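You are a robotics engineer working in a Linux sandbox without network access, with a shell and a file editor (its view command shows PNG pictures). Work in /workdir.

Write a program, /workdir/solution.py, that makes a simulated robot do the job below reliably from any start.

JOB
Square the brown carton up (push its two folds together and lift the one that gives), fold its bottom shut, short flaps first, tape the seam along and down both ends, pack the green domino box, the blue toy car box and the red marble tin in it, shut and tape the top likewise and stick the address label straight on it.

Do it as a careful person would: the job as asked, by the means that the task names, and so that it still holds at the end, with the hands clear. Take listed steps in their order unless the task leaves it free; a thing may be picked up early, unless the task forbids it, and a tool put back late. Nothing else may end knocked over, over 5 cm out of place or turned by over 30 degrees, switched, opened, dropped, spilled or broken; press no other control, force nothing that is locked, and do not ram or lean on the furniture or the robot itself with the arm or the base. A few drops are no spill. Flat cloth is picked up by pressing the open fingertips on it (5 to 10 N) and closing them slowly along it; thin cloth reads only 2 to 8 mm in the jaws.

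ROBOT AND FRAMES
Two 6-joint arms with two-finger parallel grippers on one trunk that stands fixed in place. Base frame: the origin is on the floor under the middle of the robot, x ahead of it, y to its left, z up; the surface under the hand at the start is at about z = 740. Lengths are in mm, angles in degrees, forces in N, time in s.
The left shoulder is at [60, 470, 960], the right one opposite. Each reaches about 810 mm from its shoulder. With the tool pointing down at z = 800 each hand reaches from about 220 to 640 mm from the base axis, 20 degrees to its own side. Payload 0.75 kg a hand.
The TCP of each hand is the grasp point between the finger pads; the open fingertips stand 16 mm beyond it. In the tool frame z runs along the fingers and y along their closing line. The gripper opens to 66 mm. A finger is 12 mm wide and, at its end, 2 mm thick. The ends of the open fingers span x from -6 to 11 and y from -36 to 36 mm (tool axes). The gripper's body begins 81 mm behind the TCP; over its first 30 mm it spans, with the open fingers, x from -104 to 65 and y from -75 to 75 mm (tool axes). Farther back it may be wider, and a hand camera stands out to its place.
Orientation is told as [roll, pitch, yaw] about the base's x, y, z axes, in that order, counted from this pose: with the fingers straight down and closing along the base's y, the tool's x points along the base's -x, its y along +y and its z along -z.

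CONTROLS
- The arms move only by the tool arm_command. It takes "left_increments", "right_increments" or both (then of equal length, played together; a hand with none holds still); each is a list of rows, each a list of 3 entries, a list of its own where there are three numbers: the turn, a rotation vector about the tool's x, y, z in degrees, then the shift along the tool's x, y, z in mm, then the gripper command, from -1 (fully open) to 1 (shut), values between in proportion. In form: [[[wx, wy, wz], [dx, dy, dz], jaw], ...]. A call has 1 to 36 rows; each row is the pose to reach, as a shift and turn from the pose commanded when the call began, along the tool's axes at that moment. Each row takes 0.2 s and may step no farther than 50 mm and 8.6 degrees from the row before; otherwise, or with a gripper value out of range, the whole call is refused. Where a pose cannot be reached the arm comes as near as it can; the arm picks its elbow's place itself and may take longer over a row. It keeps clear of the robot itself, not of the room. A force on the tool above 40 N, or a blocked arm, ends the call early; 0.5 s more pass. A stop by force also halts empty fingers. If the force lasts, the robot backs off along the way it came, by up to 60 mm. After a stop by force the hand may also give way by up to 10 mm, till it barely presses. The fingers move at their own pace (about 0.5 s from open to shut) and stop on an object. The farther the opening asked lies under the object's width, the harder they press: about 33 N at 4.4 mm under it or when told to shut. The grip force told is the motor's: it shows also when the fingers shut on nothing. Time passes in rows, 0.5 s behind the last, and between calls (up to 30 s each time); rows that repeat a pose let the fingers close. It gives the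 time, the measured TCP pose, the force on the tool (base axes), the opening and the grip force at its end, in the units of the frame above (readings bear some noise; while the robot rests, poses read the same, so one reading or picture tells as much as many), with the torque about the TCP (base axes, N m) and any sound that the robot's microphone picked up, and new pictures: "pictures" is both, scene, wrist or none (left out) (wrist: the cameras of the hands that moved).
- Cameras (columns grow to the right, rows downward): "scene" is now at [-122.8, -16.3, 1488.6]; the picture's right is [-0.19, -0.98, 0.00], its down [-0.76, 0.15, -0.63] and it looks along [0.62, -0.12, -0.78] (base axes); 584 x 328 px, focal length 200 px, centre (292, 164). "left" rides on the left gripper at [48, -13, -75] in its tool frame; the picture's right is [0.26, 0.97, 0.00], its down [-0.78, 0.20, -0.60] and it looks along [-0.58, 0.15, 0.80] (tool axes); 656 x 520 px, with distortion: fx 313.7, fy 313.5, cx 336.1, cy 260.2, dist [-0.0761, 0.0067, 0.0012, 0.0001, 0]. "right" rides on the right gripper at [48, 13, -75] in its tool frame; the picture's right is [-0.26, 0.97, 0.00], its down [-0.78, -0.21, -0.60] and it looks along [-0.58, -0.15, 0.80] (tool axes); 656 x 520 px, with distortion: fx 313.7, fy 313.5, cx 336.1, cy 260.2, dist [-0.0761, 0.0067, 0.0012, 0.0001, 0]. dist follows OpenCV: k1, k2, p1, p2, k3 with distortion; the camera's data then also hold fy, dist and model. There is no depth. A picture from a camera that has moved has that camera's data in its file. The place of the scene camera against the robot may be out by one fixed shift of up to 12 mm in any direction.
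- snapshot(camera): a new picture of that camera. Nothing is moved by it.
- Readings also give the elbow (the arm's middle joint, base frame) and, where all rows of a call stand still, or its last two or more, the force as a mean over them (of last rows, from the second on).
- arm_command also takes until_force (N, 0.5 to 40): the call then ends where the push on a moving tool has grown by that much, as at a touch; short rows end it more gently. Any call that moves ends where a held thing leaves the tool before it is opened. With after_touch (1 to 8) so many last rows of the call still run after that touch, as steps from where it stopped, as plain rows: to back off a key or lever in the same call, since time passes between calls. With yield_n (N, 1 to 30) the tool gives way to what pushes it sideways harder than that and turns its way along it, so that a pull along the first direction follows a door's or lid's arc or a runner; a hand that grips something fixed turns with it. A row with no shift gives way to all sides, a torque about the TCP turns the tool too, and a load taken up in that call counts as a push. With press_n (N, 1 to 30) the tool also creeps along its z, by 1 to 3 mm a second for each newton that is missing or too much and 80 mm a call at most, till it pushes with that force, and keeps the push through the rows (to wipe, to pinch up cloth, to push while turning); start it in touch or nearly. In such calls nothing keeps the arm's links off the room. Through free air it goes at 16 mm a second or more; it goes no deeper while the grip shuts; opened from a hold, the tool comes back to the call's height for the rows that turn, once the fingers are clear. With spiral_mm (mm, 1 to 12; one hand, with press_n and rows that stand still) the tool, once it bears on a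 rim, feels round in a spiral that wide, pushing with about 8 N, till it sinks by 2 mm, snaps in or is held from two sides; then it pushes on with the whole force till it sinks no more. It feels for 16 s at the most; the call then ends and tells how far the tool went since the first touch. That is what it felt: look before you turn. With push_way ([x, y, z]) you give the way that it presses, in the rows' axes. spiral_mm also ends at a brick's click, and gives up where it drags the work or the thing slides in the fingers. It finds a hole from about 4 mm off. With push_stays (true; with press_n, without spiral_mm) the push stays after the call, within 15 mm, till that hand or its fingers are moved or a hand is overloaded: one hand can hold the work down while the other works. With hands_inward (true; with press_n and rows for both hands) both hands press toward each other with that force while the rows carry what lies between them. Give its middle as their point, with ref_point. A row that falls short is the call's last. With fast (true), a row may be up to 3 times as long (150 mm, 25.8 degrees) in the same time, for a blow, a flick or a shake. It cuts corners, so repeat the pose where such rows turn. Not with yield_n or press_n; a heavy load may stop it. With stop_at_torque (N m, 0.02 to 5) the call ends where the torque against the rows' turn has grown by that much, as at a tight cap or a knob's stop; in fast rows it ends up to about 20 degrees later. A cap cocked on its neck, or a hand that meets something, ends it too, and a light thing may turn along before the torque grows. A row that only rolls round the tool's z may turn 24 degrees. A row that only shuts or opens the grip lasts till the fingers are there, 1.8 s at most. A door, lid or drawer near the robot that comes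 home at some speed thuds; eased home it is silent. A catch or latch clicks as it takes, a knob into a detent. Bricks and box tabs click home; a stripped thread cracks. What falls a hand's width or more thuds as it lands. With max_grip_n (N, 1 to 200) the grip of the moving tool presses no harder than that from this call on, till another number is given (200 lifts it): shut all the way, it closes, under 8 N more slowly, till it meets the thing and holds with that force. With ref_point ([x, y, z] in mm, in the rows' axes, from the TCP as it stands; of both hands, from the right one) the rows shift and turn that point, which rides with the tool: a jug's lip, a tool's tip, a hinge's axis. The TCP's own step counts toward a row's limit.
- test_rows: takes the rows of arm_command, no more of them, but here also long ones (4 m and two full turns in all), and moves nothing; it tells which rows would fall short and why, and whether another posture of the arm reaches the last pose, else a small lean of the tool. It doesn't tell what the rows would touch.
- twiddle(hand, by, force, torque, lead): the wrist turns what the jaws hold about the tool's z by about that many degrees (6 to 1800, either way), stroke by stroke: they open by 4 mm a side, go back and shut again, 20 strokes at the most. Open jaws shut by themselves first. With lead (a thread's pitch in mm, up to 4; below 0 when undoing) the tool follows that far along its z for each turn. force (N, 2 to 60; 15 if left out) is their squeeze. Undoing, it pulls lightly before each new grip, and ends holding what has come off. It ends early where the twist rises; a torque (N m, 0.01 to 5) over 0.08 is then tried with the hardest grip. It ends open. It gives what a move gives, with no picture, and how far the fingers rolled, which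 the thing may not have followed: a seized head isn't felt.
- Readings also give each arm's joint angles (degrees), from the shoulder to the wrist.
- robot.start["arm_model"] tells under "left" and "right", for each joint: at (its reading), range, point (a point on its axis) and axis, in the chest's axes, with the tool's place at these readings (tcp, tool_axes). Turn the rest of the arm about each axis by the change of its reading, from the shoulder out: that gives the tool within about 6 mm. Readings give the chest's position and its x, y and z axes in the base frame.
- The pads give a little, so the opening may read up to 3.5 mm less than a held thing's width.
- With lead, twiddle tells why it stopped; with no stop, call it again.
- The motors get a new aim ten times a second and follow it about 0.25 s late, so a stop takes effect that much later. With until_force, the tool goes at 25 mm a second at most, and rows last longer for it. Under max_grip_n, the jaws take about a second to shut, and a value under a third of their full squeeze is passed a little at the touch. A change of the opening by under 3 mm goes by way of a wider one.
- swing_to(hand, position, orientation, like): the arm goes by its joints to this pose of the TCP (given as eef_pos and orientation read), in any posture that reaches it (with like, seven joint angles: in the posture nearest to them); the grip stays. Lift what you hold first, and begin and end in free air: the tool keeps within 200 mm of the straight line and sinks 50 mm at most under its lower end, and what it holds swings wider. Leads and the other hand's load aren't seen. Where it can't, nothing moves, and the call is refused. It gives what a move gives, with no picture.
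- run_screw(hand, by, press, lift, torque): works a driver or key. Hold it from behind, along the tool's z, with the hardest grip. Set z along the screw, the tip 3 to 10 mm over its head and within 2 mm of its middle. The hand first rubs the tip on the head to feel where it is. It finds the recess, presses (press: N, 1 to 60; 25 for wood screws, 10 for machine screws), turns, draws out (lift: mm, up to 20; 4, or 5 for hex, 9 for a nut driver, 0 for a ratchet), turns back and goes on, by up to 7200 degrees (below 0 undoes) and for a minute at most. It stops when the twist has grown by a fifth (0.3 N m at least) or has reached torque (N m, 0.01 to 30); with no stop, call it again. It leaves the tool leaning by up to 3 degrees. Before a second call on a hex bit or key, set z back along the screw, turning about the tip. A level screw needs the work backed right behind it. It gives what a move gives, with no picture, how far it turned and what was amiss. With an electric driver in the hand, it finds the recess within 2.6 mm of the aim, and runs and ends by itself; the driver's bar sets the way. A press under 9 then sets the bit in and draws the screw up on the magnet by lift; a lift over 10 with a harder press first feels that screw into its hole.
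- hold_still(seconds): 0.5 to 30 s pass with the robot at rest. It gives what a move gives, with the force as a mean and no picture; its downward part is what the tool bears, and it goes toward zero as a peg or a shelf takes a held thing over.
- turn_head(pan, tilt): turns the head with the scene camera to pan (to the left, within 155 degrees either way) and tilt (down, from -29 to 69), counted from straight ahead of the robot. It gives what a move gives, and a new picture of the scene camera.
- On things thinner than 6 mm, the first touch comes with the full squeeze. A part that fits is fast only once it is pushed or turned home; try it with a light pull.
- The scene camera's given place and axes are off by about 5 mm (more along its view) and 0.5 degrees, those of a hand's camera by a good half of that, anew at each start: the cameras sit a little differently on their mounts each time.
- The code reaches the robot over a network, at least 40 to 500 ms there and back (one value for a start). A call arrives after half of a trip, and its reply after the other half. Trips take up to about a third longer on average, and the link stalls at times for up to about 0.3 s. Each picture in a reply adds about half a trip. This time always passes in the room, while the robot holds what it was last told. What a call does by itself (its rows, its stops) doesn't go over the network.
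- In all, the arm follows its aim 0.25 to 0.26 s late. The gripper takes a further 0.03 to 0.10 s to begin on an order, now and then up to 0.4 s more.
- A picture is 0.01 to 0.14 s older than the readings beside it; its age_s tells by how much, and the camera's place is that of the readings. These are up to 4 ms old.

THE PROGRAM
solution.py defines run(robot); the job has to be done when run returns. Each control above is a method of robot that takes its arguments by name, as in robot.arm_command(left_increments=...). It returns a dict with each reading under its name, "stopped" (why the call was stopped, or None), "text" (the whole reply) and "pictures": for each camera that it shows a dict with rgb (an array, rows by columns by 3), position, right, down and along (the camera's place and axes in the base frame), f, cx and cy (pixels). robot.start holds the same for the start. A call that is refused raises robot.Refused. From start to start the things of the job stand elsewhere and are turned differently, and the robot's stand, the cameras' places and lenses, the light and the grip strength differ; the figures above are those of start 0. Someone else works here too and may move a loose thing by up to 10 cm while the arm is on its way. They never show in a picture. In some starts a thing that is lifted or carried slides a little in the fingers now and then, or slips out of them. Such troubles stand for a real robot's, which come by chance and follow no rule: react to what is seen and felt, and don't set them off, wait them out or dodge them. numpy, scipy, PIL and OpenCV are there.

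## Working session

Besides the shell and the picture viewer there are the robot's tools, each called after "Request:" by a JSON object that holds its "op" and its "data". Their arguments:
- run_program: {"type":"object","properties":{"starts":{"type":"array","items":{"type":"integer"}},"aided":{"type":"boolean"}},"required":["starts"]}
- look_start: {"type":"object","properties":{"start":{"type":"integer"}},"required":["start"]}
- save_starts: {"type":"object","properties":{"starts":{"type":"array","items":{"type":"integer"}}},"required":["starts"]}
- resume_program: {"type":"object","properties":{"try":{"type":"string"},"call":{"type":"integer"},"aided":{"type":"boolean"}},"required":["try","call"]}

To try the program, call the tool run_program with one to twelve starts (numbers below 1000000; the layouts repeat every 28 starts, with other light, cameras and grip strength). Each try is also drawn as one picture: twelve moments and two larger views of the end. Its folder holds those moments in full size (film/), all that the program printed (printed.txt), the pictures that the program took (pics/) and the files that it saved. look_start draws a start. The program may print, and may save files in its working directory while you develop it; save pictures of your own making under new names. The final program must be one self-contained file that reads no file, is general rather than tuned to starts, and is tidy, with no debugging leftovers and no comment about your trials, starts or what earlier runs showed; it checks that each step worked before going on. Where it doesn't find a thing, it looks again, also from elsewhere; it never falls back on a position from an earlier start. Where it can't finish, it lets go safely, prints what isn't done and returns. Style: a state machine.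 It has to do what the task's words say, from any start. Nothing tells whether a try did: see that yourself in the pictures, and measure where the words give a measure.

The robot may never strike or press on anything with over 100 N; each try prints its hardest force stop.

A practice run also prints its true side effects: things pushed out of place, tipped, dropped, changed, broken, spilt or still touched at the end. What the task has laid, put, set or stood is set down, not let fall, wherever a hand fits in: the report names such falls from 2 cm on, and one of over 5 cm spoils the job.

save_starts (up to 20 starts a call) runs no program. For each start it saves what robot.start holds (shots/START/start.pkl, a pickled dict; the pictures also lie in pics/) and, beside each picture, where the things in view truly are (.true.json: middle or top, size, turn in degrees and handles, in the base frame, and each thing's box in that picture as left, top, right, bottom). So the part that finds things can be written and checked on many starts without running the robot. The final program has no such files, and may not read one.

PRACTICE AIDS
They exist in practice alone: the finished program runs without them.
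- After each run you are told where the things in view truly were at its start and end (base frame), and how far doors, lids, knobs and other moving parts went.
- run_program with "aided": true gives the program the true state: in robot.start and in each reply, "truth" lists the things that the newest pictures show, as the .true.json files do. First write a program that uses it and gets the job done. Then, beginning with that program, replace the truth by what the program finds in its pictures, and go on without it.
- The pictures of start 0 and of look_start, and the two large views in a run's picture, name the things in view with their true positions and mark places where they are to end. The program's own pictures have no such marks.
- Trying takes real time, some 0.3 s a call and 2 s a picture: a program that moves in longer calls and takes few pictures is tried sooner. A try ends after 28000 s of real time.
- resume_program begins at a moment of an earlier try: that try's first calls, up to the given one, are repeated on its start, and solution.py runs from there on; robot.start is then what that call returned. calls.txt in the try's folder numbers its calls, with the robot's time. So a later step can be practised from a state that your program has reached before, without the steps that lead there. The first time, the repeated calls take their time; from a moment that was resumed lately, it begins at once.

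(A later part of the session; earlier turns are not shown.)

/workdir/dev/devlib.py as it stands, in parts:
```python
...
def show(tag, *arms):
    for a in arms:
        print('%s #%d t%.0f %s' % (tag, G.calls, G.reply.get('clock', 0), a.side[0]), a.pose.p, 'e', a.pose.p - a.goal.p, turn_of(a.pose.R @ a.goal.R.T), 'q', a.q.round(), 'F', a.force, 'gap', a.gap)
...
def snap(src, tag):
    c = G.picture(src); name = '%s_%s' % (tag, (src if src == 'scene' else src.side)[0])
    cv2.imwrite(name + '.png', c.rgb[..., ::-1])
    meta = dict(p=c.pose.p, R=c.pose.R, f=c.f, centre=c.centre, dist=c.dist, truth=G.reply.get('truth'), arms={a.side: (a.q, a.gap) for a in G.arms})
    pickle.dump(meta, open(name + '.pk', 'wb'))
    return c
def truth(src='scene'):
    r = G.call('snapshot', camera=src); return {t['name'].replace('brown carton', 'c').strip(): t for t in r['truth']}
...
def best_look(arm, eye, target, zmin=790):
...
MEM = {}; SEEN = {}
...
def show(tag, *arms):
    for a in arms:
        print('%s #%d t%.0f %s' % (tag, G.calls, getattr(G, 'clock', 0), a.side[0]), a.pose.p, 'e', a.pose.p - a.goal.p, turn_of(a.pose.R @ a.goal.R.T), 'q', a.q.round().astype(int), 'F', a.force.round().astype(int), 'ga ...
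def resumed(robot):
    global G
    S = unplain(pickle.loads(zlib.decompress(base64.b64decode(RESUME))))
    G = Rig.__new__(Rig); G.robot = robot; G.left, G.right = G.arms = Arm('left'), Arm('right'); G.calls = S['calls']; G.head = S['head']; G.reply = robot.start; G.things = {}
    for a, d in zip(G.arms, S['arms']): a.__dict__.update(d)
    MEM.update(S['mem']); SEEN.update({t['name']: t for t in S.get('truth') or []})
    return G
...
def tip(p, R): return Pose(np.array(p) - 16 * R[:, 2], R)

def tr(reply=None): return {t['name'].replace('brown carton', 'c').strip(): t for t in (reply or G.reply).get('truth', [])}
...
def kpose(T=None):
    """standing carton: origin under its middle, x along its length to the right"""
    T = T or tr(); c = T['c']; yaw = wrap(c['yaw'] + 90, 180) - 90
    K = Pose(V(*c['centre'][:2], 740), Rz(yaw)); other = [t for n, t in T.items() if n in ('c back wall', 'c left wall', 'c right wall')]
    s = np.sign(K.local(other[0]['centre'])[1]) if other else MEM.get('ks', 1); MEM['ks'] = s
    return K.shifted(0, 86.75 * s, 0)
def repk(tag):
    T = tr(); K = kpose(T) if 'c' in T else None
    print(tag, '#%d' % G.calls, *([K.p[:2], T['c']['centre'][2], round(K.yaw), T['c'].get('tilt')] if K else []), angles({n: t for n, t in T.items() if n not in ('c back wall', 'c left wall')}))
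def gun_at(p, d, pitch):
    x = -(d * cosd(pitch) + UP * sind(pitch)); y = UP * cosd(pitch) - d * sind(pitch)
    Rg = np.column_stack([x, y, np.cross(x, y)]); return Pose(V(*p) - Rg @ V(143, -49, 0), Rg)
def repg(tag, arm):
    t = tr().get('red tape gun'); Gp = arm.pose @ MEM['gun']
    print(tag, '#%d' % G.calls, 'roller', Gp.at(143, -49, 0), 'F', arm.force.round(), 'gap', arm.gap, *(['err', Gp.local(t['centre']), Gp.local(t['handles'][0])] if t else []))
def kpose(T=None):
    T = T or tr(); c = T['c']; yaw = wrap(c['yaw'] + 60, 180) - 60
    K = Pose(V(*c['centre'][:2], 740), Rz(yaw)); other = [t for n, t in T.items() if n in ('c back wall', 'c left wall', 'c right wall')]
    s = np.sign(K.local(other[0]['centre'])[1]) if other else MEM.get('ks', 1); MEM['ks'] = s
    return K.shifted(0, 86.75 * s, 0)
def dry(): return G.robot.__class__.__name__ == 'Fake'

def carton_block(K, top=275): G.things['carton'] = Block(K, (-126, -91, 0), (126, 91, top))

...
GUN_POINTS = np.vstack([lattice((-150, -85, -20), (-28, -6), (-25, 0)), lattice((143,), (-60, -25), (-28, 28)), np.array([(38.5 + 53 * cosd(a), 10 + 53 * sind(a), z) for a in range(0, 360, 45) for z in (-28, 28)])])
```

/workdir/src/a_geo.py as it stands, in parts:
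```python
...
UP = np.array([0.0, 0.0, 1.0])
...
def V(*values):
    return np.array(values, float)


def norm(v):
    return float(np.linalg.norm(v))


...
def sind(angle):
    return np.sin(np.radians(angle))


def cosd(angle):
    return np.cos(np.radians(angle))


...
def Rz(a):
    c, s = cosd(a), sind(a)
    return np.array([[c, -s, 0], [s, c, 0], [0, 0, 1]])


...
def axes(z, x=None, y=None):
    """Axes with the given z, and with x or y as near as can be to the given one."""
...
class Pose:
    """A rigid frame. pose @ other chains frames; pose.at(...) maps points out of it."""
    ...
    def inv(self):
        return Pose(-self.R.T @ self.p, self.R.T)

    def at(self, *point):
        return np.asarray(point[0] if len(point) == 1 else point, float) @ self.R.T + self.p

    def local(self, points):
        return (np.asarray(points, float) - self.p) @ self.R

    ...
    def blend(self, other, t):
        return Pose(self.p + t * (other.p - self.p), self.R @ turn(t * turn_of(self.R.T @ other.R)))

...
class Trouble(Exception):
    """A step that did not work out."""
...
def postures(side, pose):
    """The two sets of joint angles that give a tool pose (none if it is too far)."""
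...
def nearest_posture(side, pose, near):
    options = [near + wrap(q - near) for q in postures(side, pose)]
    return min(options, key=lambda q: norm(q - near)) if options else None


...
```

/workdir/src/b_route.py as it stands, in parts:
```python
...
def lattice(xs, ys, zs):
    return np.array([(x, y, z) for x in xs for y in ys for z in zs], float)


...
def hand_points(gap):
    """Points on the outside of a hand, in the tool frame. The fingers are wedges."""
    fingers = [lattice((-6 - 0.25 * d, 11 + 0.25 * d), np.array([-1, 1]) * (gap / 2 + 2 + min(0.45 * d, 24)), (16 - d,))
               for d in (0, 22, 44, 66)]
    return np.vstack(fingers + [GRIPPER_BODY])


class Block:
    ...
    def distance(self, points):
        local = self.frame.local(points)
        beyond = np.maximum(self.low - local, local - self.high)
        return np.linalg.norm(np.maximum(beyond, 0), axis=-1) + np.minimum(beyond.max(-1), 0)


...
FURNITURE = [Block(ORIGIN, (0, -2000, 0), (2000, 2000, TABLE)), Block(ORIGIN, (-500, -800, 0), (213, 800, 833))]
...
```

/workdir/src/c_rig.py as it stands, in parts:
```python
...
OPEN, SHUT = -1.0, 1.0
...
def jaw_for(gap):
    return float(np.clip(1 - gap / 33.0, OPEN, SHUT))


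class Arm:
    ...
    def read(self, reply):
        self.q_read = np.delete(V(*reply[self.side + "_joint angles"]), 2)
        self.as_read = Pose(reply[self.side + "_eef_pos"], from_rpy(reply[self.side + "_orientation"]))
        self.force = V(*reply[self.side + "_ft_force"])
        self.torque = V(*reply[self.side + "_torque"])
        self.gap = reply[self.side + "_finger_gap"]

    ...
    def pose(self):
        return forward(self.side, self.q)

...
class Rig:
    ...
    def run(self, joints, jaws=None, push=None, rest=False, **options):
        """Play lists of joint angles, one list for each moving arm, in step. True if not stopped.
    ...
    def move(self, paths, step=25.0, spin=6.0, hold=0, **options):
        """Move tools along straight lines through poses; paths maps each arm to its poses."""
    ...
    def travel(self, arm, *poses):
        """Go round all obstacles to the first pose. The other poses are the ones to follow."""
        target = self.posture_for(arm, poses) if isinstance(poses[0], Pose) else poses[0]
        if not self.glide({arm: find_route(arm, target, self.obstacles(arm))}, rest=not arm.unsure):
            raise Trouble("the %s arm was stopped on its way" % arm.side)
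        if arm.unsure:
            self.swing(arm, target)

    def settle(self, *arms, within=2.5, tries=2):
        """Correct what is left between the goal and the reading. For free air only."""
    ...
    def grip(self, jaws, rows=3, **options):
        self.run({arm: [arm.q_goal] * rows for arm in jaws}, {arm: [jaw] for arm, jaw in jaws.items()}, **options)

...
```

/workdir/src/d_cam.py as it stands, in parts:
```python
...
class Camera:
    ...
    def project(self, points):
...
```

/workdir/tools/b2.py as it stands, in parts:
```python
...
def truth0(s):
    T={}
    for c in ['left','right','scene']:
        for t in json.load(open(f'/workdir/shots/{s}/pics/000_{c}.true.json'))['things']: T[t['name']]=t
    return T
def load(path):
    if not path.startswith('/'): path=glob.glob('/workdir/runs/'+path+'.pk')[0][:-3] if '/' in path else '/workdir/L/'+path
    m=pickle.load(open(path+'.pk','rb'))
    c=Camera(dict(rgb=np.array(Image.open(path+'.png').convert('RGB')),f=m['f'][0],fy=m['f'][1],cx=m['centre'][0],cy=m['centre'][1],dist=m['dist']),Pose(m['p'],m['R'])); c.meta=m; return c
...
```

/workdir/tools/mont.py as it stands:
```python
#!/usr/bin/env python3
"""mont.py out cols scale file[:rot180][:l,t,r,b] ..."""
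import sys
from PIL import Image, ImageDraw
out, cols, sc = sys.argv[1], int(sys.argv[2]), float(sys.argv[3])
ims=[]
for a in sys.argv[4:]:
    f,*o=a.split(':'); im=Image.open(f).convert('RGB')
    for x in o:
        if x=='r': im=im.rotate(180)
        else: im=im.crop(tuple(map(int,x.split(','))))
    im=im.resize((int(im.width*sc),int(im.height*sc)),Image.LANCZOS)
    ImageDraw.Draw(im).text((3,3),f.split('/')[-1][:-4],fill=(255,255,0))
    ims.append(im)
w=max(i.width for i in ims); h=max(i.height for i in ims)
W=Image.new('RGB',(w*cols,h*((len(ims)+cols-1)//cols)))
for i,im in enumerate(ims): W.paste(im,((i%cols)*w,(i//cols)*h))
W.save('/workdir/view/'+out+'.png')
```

```bash
cd /workdir; cat > /tmp/s.py <<'E'
exec(open('/workdir/tools/b2.py').read())
GP=np.vstack([lattice(np.linspace(-150,-20,5),(-28,-6),(-25,0)),lattice(np.linspace(70,125,4),(-43,),(-28,-24)),lattice((143,),(-60,-25),(-28,28)),np.array([(38.5+53*cosd(a),10+53*sind(a),z) for a in range(0,360,22) for z in (-28,28)])])
def tape(K,H,pn,lean=30,pf=135,v=False):
    GRIP=tip(V(-26,-17,-24),axes(V(sind(lean),0,-cosd(lean)),x=V(1,0,0)))
    E=123.75;r=11.5;u=K.R[:,0]
    way=[(E+35,H-60,pf),(E+r,H-60,pf),(E+r,H+r,pf),(E-14,H+r,120),(80,H+r,100),(15,H+r,95),(-50,H+r,85),(-E+10,H+r,60),(-E-r,H+r,38),(-E-r,H-14,26),(-E-r,H-64,pn),(-E-r,H-64,52)]
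    gs=[gun_at(K.at(a,0,z),-u,p) for a,z,p in way]
    gs=[a.blend(b,t) for a,b in zip(gs,gs[1:]) for t in (0,.33,.66)]+gs[-1:]
    pts=np.vstack([np.vstack([g.at(GP),(g@GRIP).at(hand_points(22))]) for g in gs])
    st=FURNITURE[1].distance(pts).min(); tb=pts[:,2].min()-740
    best=(-99,0)
    for q in postures('right',gs[0]@GRIP):
        qs=[q]
        for g in gs[1:]:
            q=nearest_posture('right',g@GRIP,q)
            if q is None: break
            qs.append(q)
        if q is None: continue
        if v: print(np.array(qs)[::3].round())
        best=max(best,(min(map(slack,qs)),min(abs(q[4]) for q in qs)))
    return best[0],best[1],st
if __name__=='__main__':
  tape(Pose((400,-70,740),Rz(-38)),105,33,v=True)
  for lean in (15,30,40):
   for psi in (-35,-42):
    for x in (380,400,420):
     print(lean,psi,x,' | '.join('%4d: '%y+' '.join('%3d'%v for v in tape(Pose((x,y,740),Rz(psi)),105,33,lean)) for y in (-110,-80,-50,-20)))
E
python3 /tmp/s.py
```

```text
[[  4.  52.  66.  79.  63. -63.]
 [  6.  49.  73.  82.  61. -66.]
 [  6.  42.  71.  77.  63. -56.]
 [ 13.  28.  85.  75.  50. -66.]
 [ 25.  13.  99.  69.  30. -72.]
 [ 38.   7. 106.  64.  17. -66.]
 [ 55.   5. 108. -38.   9.  35.]
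 [ 81.  16.  98. -77.  41.  63.]
 [ 93.  32.  85. -83.  60.  54.]
 [ 96.  43.  79. -89.  68.  52.]
 [ 94.  43.  84. -90.  63.  63.]
 [ 88.  29.  96. -89.  49.  75.]]
[[   4.   52.   66. -101.  -63.  117.]
 [   6.   49.   73.  -98.  -61.  114.]
 [   6.   42.   71. -103.  -63.  124.]
 [  13.   28.   85. -105.  -50.  114.]
 [  25.   13.   99. -111.  -30.  108.]
 [  38.    7.  106. -116.  -17.  114.]
 [  55.    5.  108. -218.   -9.  215.]
 [  81.   16.   98. -257.  -41.  243.]
 [  93.   32.   85. -263.  -60.  234.]
 [  96.   43.   79. -269.  -68.  232.]
 [  94.   43.   84. -270.  -63.  243.]
 [  88.   29.   96. -269.  -49.  255.]]
15 -35 380 -110:  21  21   1 |  -80:  21  20   1 |  -50:  20  19   1 |  -20:  20  17   1
15 -35 400 -110:  18  21   4 |  -80:  18  19   4 |  -50:  17  18   4 |  -20:  16  16   4
15 -35 420 -110:  14  21   4 |  -80:  14  19   4 |  -50:  14  17   4 |  -20:  13  15   4
15 -42 380 -110:  27  21   3 |  -80:  27  21   3 |  -50:  23  19   3 |  -20:  18  18   3
15 -42 400 -110:  25  21   4 |  -80:  25  20   4 |  -50:  23  18   4 |  -20:  18  17   4
15 -42 420 -110:  22  20   4 |  -80:  22  19   4 |  -50:  21  17   4 |  -20:  18  16   4
30 -35 380 -110:  18   4   1 |  -80:  18   6   1 |  -50:  17   6   1 |  -20:  16   8   1
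30 -35 400 -110:  14   5   4 |  -80:  14   6   4 |  -50:  13   8   4 |  -20:  12   9   4
30 -35 420 -110:   9   7  15 |  -80:   8   6  15 |  -50:   7   8  15 |  -20:   6  10  15
30 -42 380 -110:  26   5   3 |  -80:  24   5   3 |  -50:  17   6   3 |  -20:   9   7   3
30 -42 400 -110:  23   5  13 |  -80:  23   6  13 |  -50:  18   7  13 |  -20:  10   8  13
30 -42 420 -110:  19   6  17 |  -80:  19   6  17 |  -50:  18   8  17 |  -20:  10   9  17
40 -35 380 -110:  13  21   1 |  -80:  13  22   1 |  -50:  12  23   1 |  -20:  11  25   1
40 -35 400 -110:   7  21   4 |  -80:   7  22   4 |  -50:   5  24   4 |  -20:   3  26   4
40 -35 420 -110: -99   0  15 |  -80: -99   0  15 |  -50: -99   0  15 |  -20: -99   0  15
40 -42 380 -110:  23  21   3 |  -80:  17  22   3 |  -50:   9  23   3 |  -20: -99   0   3
40 -42 400 -110:  19  21  13 |  -80:  18  23  13 |  -50:   9  24  13 |  -20: -99   0  13
40 -42 420 -110:  14  22  25 |  -80:  14  23  25 |  -50:  10  25  25 |  -20: -99   0  25
```

```bash
cd /workdir; cat > /tmp/s2.py <<'E'
__name__='x'; exec(open('/tmp/s.py').read())
for H,pn in ((105,33),(189,30)):
  for lean in (36,):
   for psi in (-38,-42,-46):
    for x in (395,405,415):
     print(H,lean,psi,x,' | '.join('%4d: '%y+' '.join('%3d'%v for v in tape(Pose((x,y,740),Rz(psi)),H,pn,lean)) for y in (-110,-90,-70,-50)))
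E
python3 /tmp/s2.py
```

```text
105 36 -38 395 -110:  17  15   4 |  -90:  16  15   4 |  -70:  16  16   4 |  -50:  16  17   4
105 36 -38 405 -110:  14  15  12 |  -90:  14  16  12 |  -70:  14  16  12 |  -50:  13  17  12
105 36 -38 415 -110:  12  15  15 |  -90:  11  16  15 |  -70:  11  17  15 |  -50:  11  18  15
105 36 -42 395 -110:  22  15  10 |  -90:  22  15  10 |  -70:  18  16  10 |  -50:  13  17  10
105 36 -42 405 -110:  20  15  14 |  -90:  20  16  14 |  -70:  19  17  14 |  -50:  14  17  14
105 36 -42 415 -110:  18  15  21 |  -90:  18  16  21 |  -70:  18  17  21 |  -50:  14  18  21
105 36 -46 395 -110:  21  14  14 |  -90:  17  15  14 |  -70:  12  16  14 |  -50:   4  16  14
105 36 -46 405 -110:  22  15  20 |  -90:  17  15  20 |  -70:  12  16  20 |  -50:   4  17  20
105 36 -46 415 -110:  22  15  22 |  -90:  17  16  22 |  -70:  12  16  22 |  -50:   4  17  22
189 36 -38 395 -110:  23  31  57 |  -90:  23  31  57 |  -70:  23  32  57 |  -50:  22  32  57
189 36 -38 405 -110:  21  31  66 |  -90:  21  31  66 |  -70:  20  32  66 |  -50:  20  33  66
189 36 -38 415 -110:  18  31  75 |  -90:  17  32  75 |  -70:  17  32  75 |  -50:  17  33  75
189 36 -42 395 -110:  29  30  61 |  -90:  29  31  61 |  -70:  24  31  61 |  -50:  18  32  61
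189 36 -42 405 -110:  27  31  70 |  -90:  27  31  70 |  -70:  25  32  70 |  -50:  19  32  70
189 36 -42 415 -110:  25  31  80 |  -90:  25  31  80 |  -70:  25  32  80 |  -50:  19  33  80
189 36 -46 395 -110:  28  30  66 |  -90:  23  30  66 |  -70:  16  31  66 |  -50: -99   0  66
189 36 -46 405 -110:  28  30  76 |  -90:  23  31  76 |  -70:  17  31  76 |  -50:  -6  32  76
189 36 -46 415 -110:  28  31  85 |  -90:  23  31  85 |  -70:  17  32  85 |  -50:  -4  32  85
```

```bash
cd /workdir; cat > /tmp/g.py <<'E'
exec(open('/workdir/tools/b2.py').read())
T=truth0(7); print(T['address label'],T['label feeder'])
for s in range(28):
    T=truth0(s); t=T.get('address label'); print(s,t and (t['centre'],t['yaw']),end='; ')
print()
LB=Pose((579,170,815),Rz(-119))
best=[]
for f in glob.glob('/workdir/runs/*_start7/*_l.pk'):
    c=load(f[:-3]); uv=c.project(LB.at(np.array([[-46,-50,0],[46,50,0],[46,-50,0],[-46,50,0]])))
    if (uv>0).all() and (uv[:,0]<656).all() and (uv[:,1]<520).all(): best.append((round(norm(c.pose.p-LB.p)),f[14:],LB.local(c.pose.p).round()))
print(sorted(best,key=lambda b:b[0])[:8])
E
python3 /tmp/g.py
```

```text
{'name': 'address label', 'centre': [579.0, 170.0, 815.0], 'size': [92.0, 100.0, 0.0], 'yaw': -119.0, 'tilt': 0, 'foot_top_z': [814.0, 816.0], 'box': [244, 80, 273, 98]} {'name': 'label feeder', 'centre': [607.0, 154.0, 777.0], 'size': [120.0, 118.0, 75.0], 'yaw': -119.0, 'tilt': 0, 'foot_top_z': [740.0, 815.0], 'box': [245, 73, 289, 109]}
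0 ([606.0, 181.0, 815.0], -103.0); 1 ([623.0, 190.0, 815.0], -90.0); 2 ([619.0, 177.0, 815.0], -74.0); 3 ([624.0, 171.0, 815.0], -98.0); 4 ([623.0, 190.0, 815.0], -90.0); 5 ([583.0, 155.0, 815.0], -67.0); 6 ([623.0, 190.0, 815.0], -90.0); 7 ([579.0, 170.0, 815.0], -119.0); 8 ([473.0, 140.0, 815.0], -90.0); 9 ([573.0, 190.0, 815.0], -90.0); 10 ([605.0, 184.0, 815.0], -65.0); 11 ([598.0, 230.0, 815.0], -113.0); 12 ([672.0, 203.0, 815.0], -75.0); 13 ([534.0, 209.0, 815.0], -61.0); 14 ([622.0, 224.0, 815.0], -73.0); 15 ([623.0, 190.0, 815.0], -90.0); 16 ([623.0, 190.0, 815.0], -90.0); 17 ([573.0, 190.0, 815.0], -90.0); 18 ([623.0, 190.0, 815.0], -90.0); 19 ([586.0, 173.0, 815.0], -95.0); 20 ([573.0, 190.0, 815.0], -90.0); 21 ([623.0, 190.0, 815.0], -90.0); 22 ([530.0, 257.0, 815.0], -104.0); 23 ([573.0, 190.0, 815.0], -90.0); 24 ([481.0, 166.0, 815.0], -106.0); 25 ([623.0, 190.0, 815.0], -90.0); 26 ([623.0, 190.0, 815.0], -90.0); 27 ([623.0, 140.0, 815.0], -90.0); 
[(295, '011_start7/c0_l.pk', array([ 208., -209.,   -6.])), (296, '038_start7/down_l.pk', array([ 154., -198.,  158.])), (297, '052_start7/hover110_l.pk', array([-146., -239.,  101.])), (337, '037_start7/down_l.pk', array([ 232., -154.,  189.]))]
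```

```bash
cd /workdir; ls runs/*/ | grep -i leaf; ls runs/00[3-7]*/*.png | head -60; cat > /tmp/g.py <<'E'
exec(open('/workdir/tools/b2.py').read())
print([k for k in truth0(7)]); print([t for k,t in truth0(7).items() if 'leaf' in k or 'sheet' in k])
E
python3 /tmp/g.py
```

```text
runs/003_start0/film.png
runs/004_start0/film.png
runs/004_start7/film.png
runs/005_start7/film.png
runs/006_start7/film.png
runs/006_start7/gun0_r.png
runs/006_start7/gun1_r.png
runs/006_start7/gun2_r.png
runs/006_start7/gun5_r.png
runs/006_start7/gun6_r.png
runs/006_start7/s0_s.png
runs/007_start7/a_l.png
runs/007_start7/a_r.png
runs/007_start7/b_l.png
runs/007_start7/b_r.png
runs/007_start7/b_s.png
runs/007_start7/film.png
runs/007_start7/hand0_l.png
runs/007_start7/hand1_l.png
runs/007_start7/hand2_l.png
runs/007_start7/hand3_l.png
runs/007_start7/s0_s.png
['brown carton', 'green domino box', 'brown carton inside', 'blue toy car box', 'red marble tin', 'address label', 'brown carton front bottom flap', 'brown carton left bottom flap', 'brown carton back bottom flap', 'brown carton left wall', 'brown carton back wall', 'brown carton front top flap', 'brown carton left top flap', 'brown carton back top flap', 'label feeder', 'red tape gun']
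[]
```

```bash
cd /workdir; ls runs/004_start0/pics runs/004_start7/pics runs/005_start7/pics runs/003_start0/pics| head -70; python3 tools/mont.py m 6 0.33 runs/004_start7/pics/*left*.png; python3 -c "
from PIL import Image; print(Image.open('view/m.png').size)"
```

```text
runs/003_start0/pics:
000_left.json
000_left.png
000_right.json
000_right.png
000_scene.json
000_scene.png
001_left.json
001_left.png
001_right.json
001_right.png
001_scene.json
001_scene.png
002_right.json
002_right.png
003_left.json
003_left.png
003_right.json
003_right.png
004_left.json
004_left.png
004_right.json
004_right.png
007_left.json
007_left.png
007_right.json
007_right.png
010_left.json
010_left.png
010_right.json
010_right.png
010_scene.json
010_scene.png

runs/004_start0/pics:
000_left.json
000_left.png
000_right.json
000_right.png
000_scene.json
000_scene.png
002_scene.json
002_scene.png
004_left.json
004_left.png
005_left.json
005_left.png
007_left.json
007_left.png
008_left.json
008_left.png
010_left.json
010_left.png
011_left.json
011_left.png
013_left.json
013_left.png
014_left.json
014_left.png
016_left.json
016_left.png
018_left.json
018_left.png
019_left.json
019_left.png
021_left.json
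021_left.png
022_left.json
022_left.png
024_left.json
(1296, 855)
```

View /workdir/view/m.png

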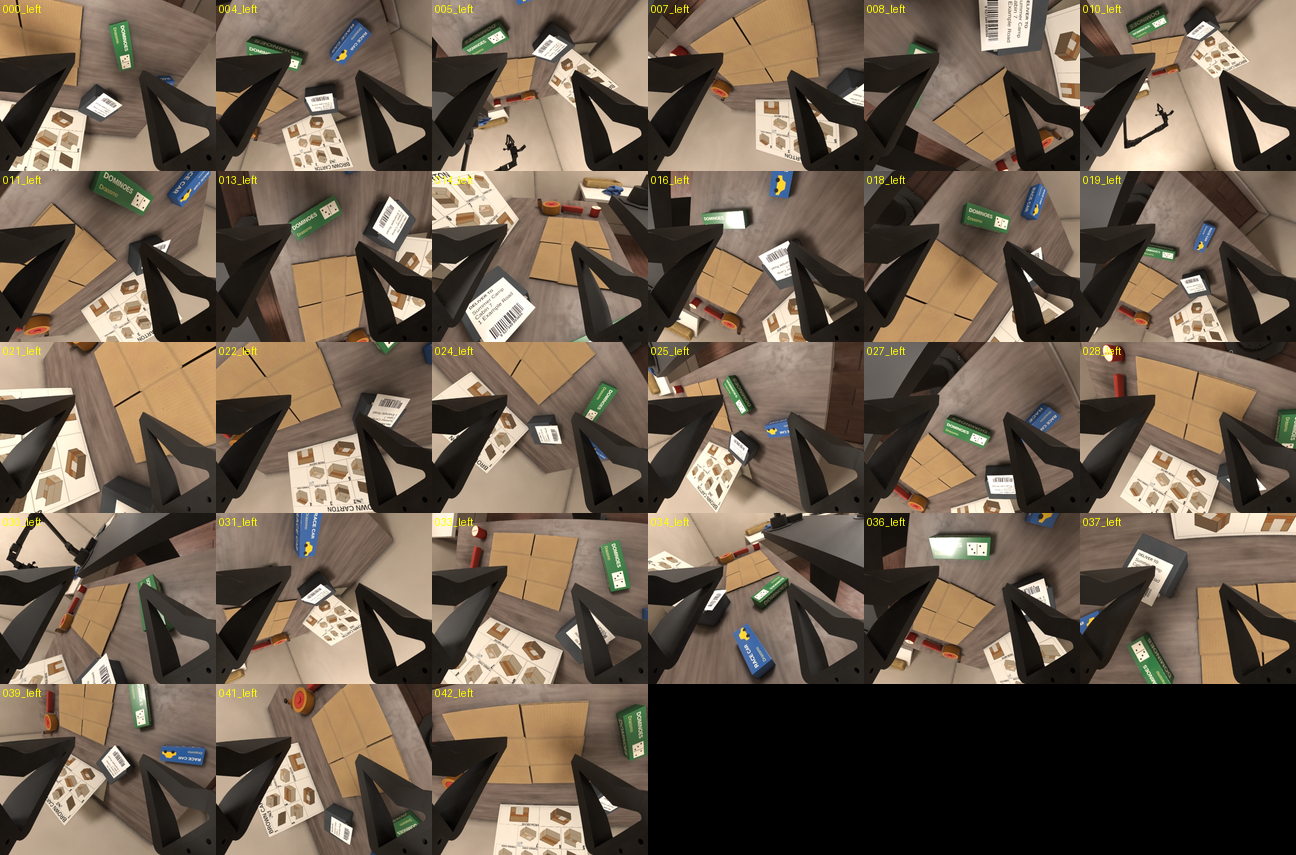

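```bash
cd /workdir; P=runs/004_start7/pics; python3 tools/mont.py m 3 1.3 $P/014_left.png:0,220,320,520 $P/021_left.png:0,200,320,500 $P/042_left.png:r:60,0,420,200 
```

```text
(no output)
```

View /workdir/view/m.png

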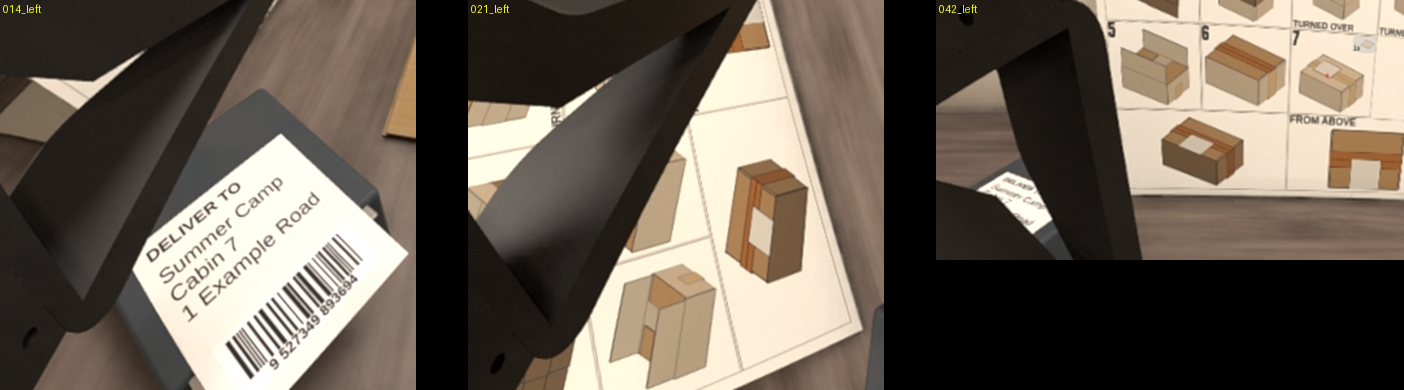

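```bash
cd /workdir; cat > dev/e36.py <<'E'
def main(robot):
    g = resumed(robot); L, R = g.arms
    g.move({L: L.goal + 40 * UP, R: R.goal + 40 * UP})
    truth(); K = kpose(); carton_block(K, 175); W = Pose((410, -78, 740), Rz(-42))
    def hand(s, B, out, tilt=38):
        return tip(B.at(0, s * (88.5 + out + 6 * sind(abs(tilt))), 68), B.R @ axes(V(0, -s * cosd(tilt), -sind(tilt)), x=UP))
    two = lambda B, out: {L: hand(1, B, out), R: hand(-1, B, out)}
    g.grip({L: jaw_for(60), R: jaw_for(60)})
    for a in (R, L): g.travel(a, two(K, 30)[a], two(W, 0)[a])
    g.move(two(K, 0), step=6); w = K.R[:, 1]
    g.run({L: [L.q_goal] * 3, R: [R.q_goal] * 3}, push={L: -8 * w, R: 8 * w}); repk('squeezed')
    g.move(two(W, 0), step=8, hold=2); repk('slid')
    g.run({L: [L.q_goal] * 2, R: [R.q_goal] * 2}, push={L: 0 * w, R: 0 * w}); g.move(two(W, 25)); g.move({a: a.goal + 110 * UP for a in g.arms}); truth(); repk('free')
    K = W if dry() else kpose(); carton_block(K, 175); u, w = K.R[:, 0], K.R[:, 1]; MEM['K'] = K
    GUN = Pose((521, -446, 769), Rz(-10)); ln = 36
    P = tip(GUN.at(-28, -17, -22), axes(GUN.R @ V(sind(ln), 0, -cosd(ln)), x=GUN.R[:, 0]))
    g.travel(R, P + V(-20, 0, 90), P); truth('right'); print(SEEN['red tape gun'])
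    g.grip({R: jaw_for(44)}); g.move({R: P}, step=10); g.settle(R); show('at', R)
    g.grip({R: SHUT}); MEM['gun'] = R.pose.inv() @ GUN; R.load = MEM['gun'].at(GUN_POINTS)
    g.move({R: P + V(0, 0, 40)}, step=5); g.move({R: P + V(0, 0, 150)}); truth(); repg('lift', R)
    H = 103
    hold = lambda z, lean=50: tip(K.at(-75, 0, H + z), axes(K.R @ V(sind(lean), 0, -cosd(lean)), x=-u))
    g.grip({L: OPEN}); g.travel(L, hold(90, 25), hold(0)); g.settle(L)
    g.move({L: [hold(40, 35), hold(4)]}, step=8, push={L: -8 * UP}); repk('down'); show('down', L)
    g.run({L: [L.q_goal] * 4}, push={L: -22 * UP}); repk('push'); show('push', L)
    carton_block(K, 112)
    H = 103 + 1.75; E = 123.75; r = 11.5
    tool = lambda uu, z, a: gun_at(K.at(uu, 0, z), -u, a) @ MEM['gun'].inv()
    def roller(): return K.local((R.pose @ MEM['gun']).at(143, -49, 0))
    def st(tag):
        t = tr().get('red tape gun'); Gp = R.pose @ MEM['gun']
        print(tag, '#%d' % g.calls, 'K', roller(), 'F', (R.force @ K.R).round(), R.gap, *([Gp.local(t['centre']), Gp.local(t['handles'][0])] if t else []))
    def go(tag, uu, z, a, fu, fz, **k):
        ok = g.move({R: tool(uu, z, a)}, push={R: fu * u + (fz + 3.5) * UP}, **{**dict(step=6, spin=4), **k}); st(tag)
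        if not ok: raise Trouble(tag)
    R.push = 3.5 * UP
    g.travel(R, tool(E + 35, H + 30, 135), tool(E + 35, H - 58, 135), tool(135, H + 11, 120), tool(0, H + 11, 90)); 
    F = 8; D = 4
    go('ready', E + 35, H - 62, 135, 0, 0, step=25, spin=6)
    go('touch', E + r, H - 62, 135, 0, 0)
    go('press', E + r, H - 62, 135, -F, 0, hold=2); uf = roller()[0]
    go('up', uf, H - 45, 135, -F, D)
    go('up', uf, H - 5, 135, -F, D)
    z = H + r + 2
    for k in range(4):
        go('over', uf - 3, z, 135, -F + 2, D)
        if dry() or roller()[2] > H + r - 4: break
        z += 5
    go('edge', E - 14, H + r + 1, 120, -D, -F + 1)
    go('top', 80, H + r, 100, -D, -F - 2); zt = roller()[2]
    go('top', 15, zt, 95, -D, -F - 2); truth()
    g.run({L: [L.q_goal] * 2}, push={L: 0 * UP}); g.move({L: L.goal + 25 * UP}, jaws={L: [SHUT]})
    d = K.R @ V(-cosd(50), sind(50), 0)
    side = lambda z: tip(K.at(-30, 66, H + z), axes(-d * sind(45) - UP * cosd(45), x=d))
    g.move({L: [side(25), side(2)]}); g.run({L: [L.q_goal] * 3}, push={L: -22 * UP}); repk('side')
    go('top', -50, zt, 85, -D, -F - 2)
    go('top', -E + 10, zt, 60, -D, -F - 2)
    x = -E - r - 2
    for k in range(4):
        go('over', x, zt - 3, 38, -D, -F)
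        if dry() or roller()[0] < -E - r + 4: break
        x -= 5
    go('edge', -E - r - 1, H - 14, 26, F - 3, -D)
    go('down', -E - r, H - 30, 28, F, -D); un = roller()[0]
    go('down', un, H - 64, 33, F, -D); snap('scene', 'down')
    for a in (40, 46, 52, 58): go('pitch %d' % a, un, H - 64, a, 6, -2, spin=3)
    go('away', -E - 35, H - 50, 55, 0, 0); snap('scene', 'away'); st('away')
    g.move({R: tool(-E - 45, H + 60, 55)})
    g.run({L: [L.q_goal] * 2}, push={L: 0 * UP}); g.move({L: L.goal + 60 * UP + 60 * w}); repk('free')
    P = GUN @ MEM['gun'].inv()
    g.travel(R, P + V(0, 0, 90), P); g.move({R: P + 10 * UP}); g.move({R: P}, step=4, push={R: 0 * UP}); g.grip({R: jaw_for(44)}); R.load = np.zeros((0, 3)); g.move({R: P + V(-20, 0, 90)}); g.grip({R: OPEN})
    g.travel(R, best_look(R, K.at(E + 110, -80, H + 130), K.at(E, 0, H - 10))); snap(R, 'far'); print(tr().get('red tape gun'))
    g.travel(R, best_look(R, K.at(-E - 70, -70, H + 170), K.at(-E, 0, H - 10), 850)); snap(R, 'near'); g.travel(R, V(20, 0, 90, 0, 85, 20))
    LB = Pose((579, 170, 815), Rz(-119))
    g.travel(L, best_look(L, LB.at(0, -150, 70), LB.at(0, -30, 0), 770)); snap(L, 'lab0')
    g.travel(L, best_look(L, LB.at(-130, -90, 40), LB.at(0, -30, -10), 770)); snap(L, 'lab1'); snap('scene', 'end')
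E
tools/mk e36.py 056 298 && tools/dry
```

```text
056_start7
built 20:54:50
Traceback (most recent call last):
  File "solution.py", line 671, in dev_run
    try: main(robot)
         ~~~~^^^^^^^
  File "solution.py", line 718, in main
    for a in (R, L): g.travel(a, two(K, 30)[a], two(W, 0)[a])
                     ~~~~~~~~^^^^^^^^^^^^^^^^^^^^^^^^^^^^^^^^
  File "solution.py", line 514, in travel
    target = self.posture_for(arm, poses) if isinstance(poses[0], Pose) else poses[0]
             ~~~~~~~~~~~~~~~~^^^^^^^^^^^^
  File "solution.py", line 509, in posture_for
    raise Trouble("the %s hand cannot reach %s" % (arm.side, np.round(poses[0].p)))
Trouble: the right hand cannot reach [ 298. -163.  818.]
dry {'left': {'slack': 42, 'q5': 72}, 'right': {'slack': 59, 'q5': 26}} calls 301
```

```bash
cd /workdir; python3 - <<'E'
s=open('dev/e36.py').read()
s=s.replace("def hand(s, B, out, tilt=38):","def hand(s, B, out, tilt=50):").replace("axes(V(0, -s * cosd(tilt), -sind(tilt)), x=UP))\n    two","axes(V(0, -s * cosd(tilt), -sind(tilt)), x=s * UP))\n    two")
open('dev/e36.py','w').write(s)
E
tools/mk e36.py 056 298 && tools/dry
```

```text
056_start7
built 20:55:03
   !! right call 301 stand 5 low 838
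   !! right call 301 [ 55.   9. 138.  -9.  -2.  23.]
   !! right call 301 [ 55.   9. 138.  -9.  -2.  23.]
Traceback (most recent call last):
  File "solution.py", line 671, in dev_run
    try: main(robot)
         ~~~~^^^^^^^
  File "solution.py", line 718, in main
    for a in (R, L): g.travel(a, two(K, 30)[a], two(W, 0)[a])
                     ~~~~~~~~^^^^^^^^^^^^^^^^^^^^^^^^^^^^^^^^
  File "solution.py", line 514, in travel
    target = self.posture_for(arm, poses) if isinstance(poses[0], Pose) else poses[0]
             ~~~~~~~~~~~~~~~~^^^^^^^^^^^^
  File "solution.py", line 509, in posture_for
    raise Trouble("the %s hand cannot reach %s" % (arm.side, np.round(poses[0].p)))
Trouble: the left hand cannot reach [455.  54. 820.]
dry {'left': {'slack': 42, 'q5': 72}, 'right': {'slack': 40, 'q5': 2}} calls 302
```

```bash
cd /workdir; python3 - <<'E'
s=open('dev/e36.py').read()
s=s.replace("def hand(s, B, out, tilt=50):","def hand(s, B, out):\n        tilt = 45 if s > 0 else 68").replace("x=s * UP))\n    two","x=-UP))\n    two").replace("88.5 + out + 6 * sind(abs(tilt))), 68)","88.5 + out + 11 * sind(abs(tilt))), 75)")
open('dev/e36.py','w').write(s)
E
tools/mk e36.py 056 298 && tools/dry
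```

```text
056_start7
built 20:55:17
Traceback (most recent call last):
  File "solution.py", line 671, in dev_run
    try: main(robot)
         ~~~~^^^^^^^
  File "solution.py", line 719, in main
    for a in (R, L): g.travel(a, two(K, 30)[a], two(W, 0)[a])
                     ~~~~~~~~^^^^^^^^^^^^^^^^^^^^^^^^^^^^^^^^
  File "solution.py", line 514, in travel
    target = self.posture_for(arm, poses) if isinstance(poses[0], Pose) else poses[0]
             ~~~~~~~~~~~~~~~~^^^^^^^^^^^^
  File "solution.py", line 509, in posture_for
    raise Trouble("the %s hand cannot reach %s" % (arm.side, np.round(poses[0].p)))
Trouble: the left hand cannot reach [458.  57. 826.]
dry {'left': {'slack': 42, 'q5': 72}, 'right': {'slack': 50, 'q5': 19}} calls 302
```

```bash
cd /workdir; python3 - <<'E'
s=open('dev/e36.py').read()
a=s.index("    def hand(s, B, out):"); b=s.index("    K = W if dry()")
s=s[:a]+'''    behind = lambda B, out: tip(B.at(-124 - 5 - out, 0, 72), B.R @ axes(V(sind(45), 0, -cosd(45)), x=V(-1, 0, 0)))
    g.grip({L: OPEN}); g.travel(L, behind(K, 15), behind(W, 0))
    g.move({L: [behind(K, 0), behind(K.blend(W, .6), 0), behind(W, 0)]}, step=6, hold=2); repk('slid')
    g.move({L: [behind(W, 15), behind(W, 15) + 90 * UP]}); truth(); repk('free')
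'''+s[b:]
open('dev/e36.py','w').write(s)
E
tools/mk e36.py 056 298 && tools/dry
```

```text
056_start7
built 20:56:09
   !! left call 301 stand 0 low 833
   !! left call 302 stand 0 low 833
   !! left call 303 stand 0 low 833
   !! right call 305 [ 16.  -6. 130. -34.   4.  -1.]
   !! left call 330 [ 56.  27. 101.  20.   4. -22.]
dry {'left': {'slack': 11, 'q5': 4}, 'right': {'slack': 19, 'q5': 4}} calls 364
```

```bash
cd /workdir; sed -i 's/-124 - 5 - out, 0, 72), B.R @ axes(V(sind(45), 0, -cosd(45))/-124 - 5 - out, 0, 78), B.R @ axes(V(sind(28), 0, -cosd(28))/' dev/e36.py; tools/mk e36.py 056 298 && tools/dry
```

```text
056_start7
built 20:56:32
   !! left call 330 [ 56.  27. 101.  20.   4. -22.]
dry {'left': {'slack': 11, 'q5': 4}, 'right': {'slack': 19, 'q5': 10}} calls 364
```

```bash
cd /workdir; sed -i 's/hold = lambda z, lean=50:/hold = lambda z, lean=34:/; s/\[hold(40, 35), hold(4)\]/[hold(40, 30), hold(4)]/; s/axes(-d \* sind(45) - UP \* cosd(45), x=d)/axes(-d * sind(38) - UP * cosd(38), x=d)/' dev/e36.py; tools/mk e36.py 056 298 && tools/dry
```

```text
056_start7
built 20:56:51

dry {'left': {'slack': 11, 'q5': 26}, 'right': {'slack': 19, 'q5': 10}} calls 364
```

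Request:
{"op": "resume_program", "data": {"try": "056_start7", "call": 298, "aided": true}}

```text
start 7: the program ran to its end; ended at 800 s after 68 calls; force stops 0; side effects: red marble tin was let fall 5 cm into its place; picture: runs/057_start7/film.png
truly, at the start (base frame, mm): brown carton middle [426.0, -65.0, 742.0], turned -90.0 degrees; green domino box middle [370.0, 183.0, 758.0], turned 28.0 degrees; brown carton inside top [381.0, -65.0, 828.0], turned -90.0 degrees; blue toy car box middle [471.0, 357.0, 760.0], turned -71.0 degrees; red marble tin middle [294.0, -446.0, 766.0], turned -81.0 degrees; address label middle [579.0, 170.0, 815.0], turned -119.0 degrees; brown carton front bottom flap middle [332.0, -65.0, 742.0], turned to 0.0 degrees (shut 90.0, open 0.0); brown carton left bottom flap middle [336.0, -29.0, 749.0], turned to 0.0 degrees (shut 90.0, open 0.0); brown carton back bottom flap middle [332.0, -234.0, 752.0], turned to 0.0 degrees (shut 90.0, open 0.0); brown carton left wall middle [426.0, -30.0, 749.0], turned to 2.0 degrees (shut 90.0, open 0.0); brown carton back wall middle [425.0, -235.0, 752.0], turned to 178.0 degrees (shut 90.0, open 0.0); brown carton front top flap middle [520.0, -65.0, 742.0], turned to 0.0 degrees (shut 90.0, open 0.0); brown carton left top flap middle [516.0, -30.0, 749.0], turned to 0.0 degrees (shut 90.0, open 0.0); brown carton back top flap middle [519.0, -235.0, 752.0], turned to 0.0 degrees (shut 90.0, open 0.0); label feeder middle [607.0, 154.0, 777.0], turned -119.0 degrees; red tape gun middle [521.0, -446.0, 769.0], turned -10.0 degrees
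truly, at the end (base frame, mm): brown carton middle [353.0, -148.0, 792.0], turned 140.0 degrees; address label middle [579.0, 170.0, 815.0], turned -119.0 degrees; label feeder middle [607.0, 154.0, 777.0], turned -119.0 degrees; brown carton back wall middle [467.0, -17.0, 792.0], turned to 88.5 degrees (shut 90.0, open 0.0); brown carton left top flap middle [471.0, -132.0, 836.0], turned to 94.4 degrees (shut 90.0, open 0.0); brown carton back top flap middle [440.0, -50.0, 843.0], turned to 90.2 degrees (shut 90.0, open 0.0); brown carton front top flap middle [380.0, -114.0, 843.0], turned to 90.2 degrees (shut 90.0, open 0.0); brown carton back bottom flap middle [440.0, -50.0, 742.0], turned to 90.0 degrees (shut 90.0, open 0.0); brown carton left wall middle [504.0, -160.0, 792.0], turned to 91.5 degrees (shut 90.0, open 0.0); brown carton right top flap middle [349.0, -33.0, 839.0], turned to 90.0 degrees (shut 90.0, open 0.0); red tape gun middle [525.0, -447.0, 769.0], turned -11.0 degrees; brown carton right wall middle [316.0, -4.0, 792.0], turned to 91.5 degrees (shut 90.0, open 0.0); leaflet middle [816.0, -97.0, 873.0], turned -88.0 degrees
truly, parts that move: brown carton front bottom flap turns from 90 (shut) to 0 (open) degrees: 0 at the start, 0 to 90 on the way, 90 at the end; brown carton left bottom flap turns from 90 (shut) to 0 (open) degrees: 0 at the start, 0 to 89.8 on the way, 89.7 at the end; brown carton back bottom flap turns from 90 (shut) to 0 (open) degrees: 0 at the start, 0 to 90.1 on the way, 90 at the end; brown carton left wall turns from 90 (shut) to 0 (open) degrees: 2 at the start, 2 to 91.5 on the way, 91.5 at the end; brown carton back wall turns from 90 (shut) to 0 (open) degrees: 178 at the start, 88.5 to 178 on the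 way, 88.5 at the end; brown carton front top flap turns from 90 (shut) to 0 (open) degrees: 0 at the start, -0.3 to 90.5 on the way, 90.2 at the end; brown carton left top flap turns from 90 (shut) to 0 (open) degrees: 0 at the start, 0 to 163.8 on the way, 94.4 at the end; brown carton back top flap turns from 90 (shut) to 0 (open) degrees: 0 at the start, 0 to 90.3 on the way, 90.2 at the end
```

```bash
cd /workdir; tools/last
```

```text
21:01:36
/workdir/runs/057_start7
slid #303 [408.8 -79.5] 792.0 -40 90 bb=90 bt=39 ft=53 lb=90 lt=94 rt=89 rw=92
free #305 [408.8 -79.5] 792.0 -40 90 bb=90 bt=39 ft=53 lb=90 lt=94 rt=89 rw=92
{'name': 'red tape gun', 'centre': [522.0, -447.0, 769.0], 'size': [307.0, 125.0, 58.0], 'yaw': -10.0, 'tilt': 0, 'foot_top_z': [740.0, 798.0], 'handles': [[427.0, -447.0, 769.0]]}
at #309 t668 r [ 481.9 -457.4  759.7] e [ 0.7 -1.2 -0.3] [-0.1  0.3 -0.3] q [   6   28  129 -140   15  -26] F [-4  0  3] gap 44.1
lift #313 roller [ 649.4 -520.9  910.8] F [-1. -0. -9.] gap 21.9 err [ 0.9 -0.2 -1. ] [-92.9 -15.9  -0.8]
down #318 [408.8 -79.5] 792.0 -40 90 bb=90 bt=85 fb=90 ft=83 lb=90 lt=94 rt=90 rw=92
down #318 t686 l [342.2 -30.1 868.5] e [-2.2 -4.6  8.2] [-1.1 -0.2 -0.4] q [ 65  32  89 -27  30  45] F [ 0 -1 12] gap 65.5
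push #319 [408.8 -79.5] 792.0 -40 90 bb=90 bt=90 fb=90 ft=90 lb=90 lt=94 rt=90 rw=92
push #319 t687 l [342.4 -29.3 862.9] e [-2.1 -3.7  2.6] [-0.8 -0.3 -0.5] q [ 65  32  89 -28  30  46] F [ 5 -9 20] gap 65.3
ready #321 K [159.7   1.   40.1] F [ 2.  2. -2.] 21.9 [ 2.1 -1.6 -1. ] [-91.  -19.8  -0.8]
touch #322 K [140.8  -0.1  38.4] F [10.  7. -8.] 21.9 [ 2.3 -2.  -1.1] [-91.5 -18.6  -0.3]
  #323 heard: rip
press #323 K [139.6   0.8  38.4] F [11.  1. -7.] 22.0 [ 2.3 -0.4 -1.1] [-91.1 -19.7  -0.9]
  #324 heard: rip
up #324 K [139.8   1.3  58.8] F [ 3.  0. -9.] 21.9 [ 2.8 -1.5 -1.5] [-90.6 -20.6  -0.7]
  #325 heard: snap, rip
up #325 K [140.4   2.   98.9] F [ 4.  1. -8.] 21.9 [ 3.1 -1.2 -1. ] [-90.8 -20.7  -0.4]
  #326 heard: rip
over #326 K [127.8   3.8 122.4] F [-0. -0. -8.] 21.9 [ 3.1 -1.2 -1.5] [-90.1 -20.8  -0.3]
  #327 heard: rip
edge #327 K [ 99.   -0.8 116.8] F [6. 5. 0.] 21.9 [ 3.6 -1.6 -1.9] [-90.1 -19.   -0.4]
  #328 heard: rip
top #328 K [ 69.8  -0.4 117.3] F [5. 5. 5.] 21.9 [ 3.2 -2.2 -2.1] [-90.3 -19.   -0.8]
  #329 heard: rip, rip
top #329 K [  6.7  -1.4 117.6] F [3. 5. 4.] 21.9 [ 4.  -1.7 -2.9] [-89.7 -18.6  -1.9]
side #334 [408.8 -81.5] 792.0 -40 90 bb=90 bt=90 fb=90 ft=90 lb=90 rt=90 rw=92
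  #335 heard: rip, rip, rip, rip
top #335 K [-56.9  -3.9 118. ] F [ 2. -6. -0.] 21.9 [ 3.2 -1.6 -3.1] [-90.3 -18.   -2.9]
  #336 heard: rip, rip
top #336 K [-110.5   -1.1  117.8] F [ 4. -5.  5.] 21.9 [ 2.9 -0.5 -3.5] [-89.8 -19.7  -5.4]
over #337 K [-145.2   -7.3   97.4] F [ 6. -7. -4.] 21.9 [ 3.2 -0.9 -3.6] [-89.5 -19.8  -5.5]
edge #338 K [-133.8   -3.    78.7] F [ 5. -7. -2.] 21.9 [ 4.3 -1.8 -4.5] [-89.7 -18.7  -5.5]
  #339 heard: rip
down #339 K [-133.    -2.7   61. ] F [-10.   4.  -5.] 21.9 [ 4.  -1.5 -4. ] [-89.6 -18.   -5.1]
  #340 heard: snap, rip
down #340 K [-131.7   -2.1   30.4] F [-11.   6.  -7.] 22.0 [ 4.1 -1.9 -3.4] [-89.7 -18.   -4.7]
pitch 40 #342 K [-131.1   -2.3   30.3] F [-8.  7. -8.] 22.0 [ 3.9 -1.8 -3.6] [-89.6 -18.   -4.1]
pitch 46 #343 K [-132.7   -1.    34.7] F [-10.   6.  -6.] 22.0 [ 4.  -1.5 -3.9] [-90.1 -17.7  -4.1]
pitch 52 #344 K [-138.9   -0.5   38.6] F [-11.   6.  -4.] 22.0 [ 3.7 -1.5 -3.3] [-89.8 -17.2  -4.4]
pitch 58 #345 K [-144.4    0.8   42.9] F [-13.   6.  -2.] 22.3 [ 4.  -1.7 -3.1] [-89.3 -17.7  -5.2]
away #346 K [-160.6   -0.7   51.6] F [ 5. -7. -4.] 22.0 [ 4.3 -1.3 -3.6] [-89.4 -18.   -4.8]
away #347 K [-160.6   -0.7   51.6] F [ 5. -7. -4.] 22.0 [ 4.3 -1.3 -3.6] [-89.4 -18.   -4.8]
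  #348 heard: snap
free #350 [408.8 -81.5] 792.0 -40 90 bb=90 bt=90 fb=90 ft=90 lb=90 rw=92
{'name': 'red tape gun', 'centre': [525.0, -447.0, 769.0], 'size': [307.0, 125.0, 58.0], 'yaw': -11.0, 'tilt': 0, 'foot_top_z': [740.0, 798.0], 'handles': [[430.0, -447.0, 769.0]]}
```

```bash
cd /workdir; python3 tools/mont.py m 2 1 L/far_r.png:r L/near_r.png:r L/lab0_l.png:r L/lab1_l.png:r; grep -n -i "snap\|rip" runs/048_start7/printed.txt | head -30
```

```text
4:  #155 heard: rip
6:  #156 heard: rip
8:  #157 heard: rip
10:  #158 heard: rip
12:  #159 heard: rip
14:  #160 heard: rip, rip
17:  #166 heard: rip, rip, rip
19:  #167 heard: rip, rip
22:  #169 heard: rip
32:  #179 heard: snap
```

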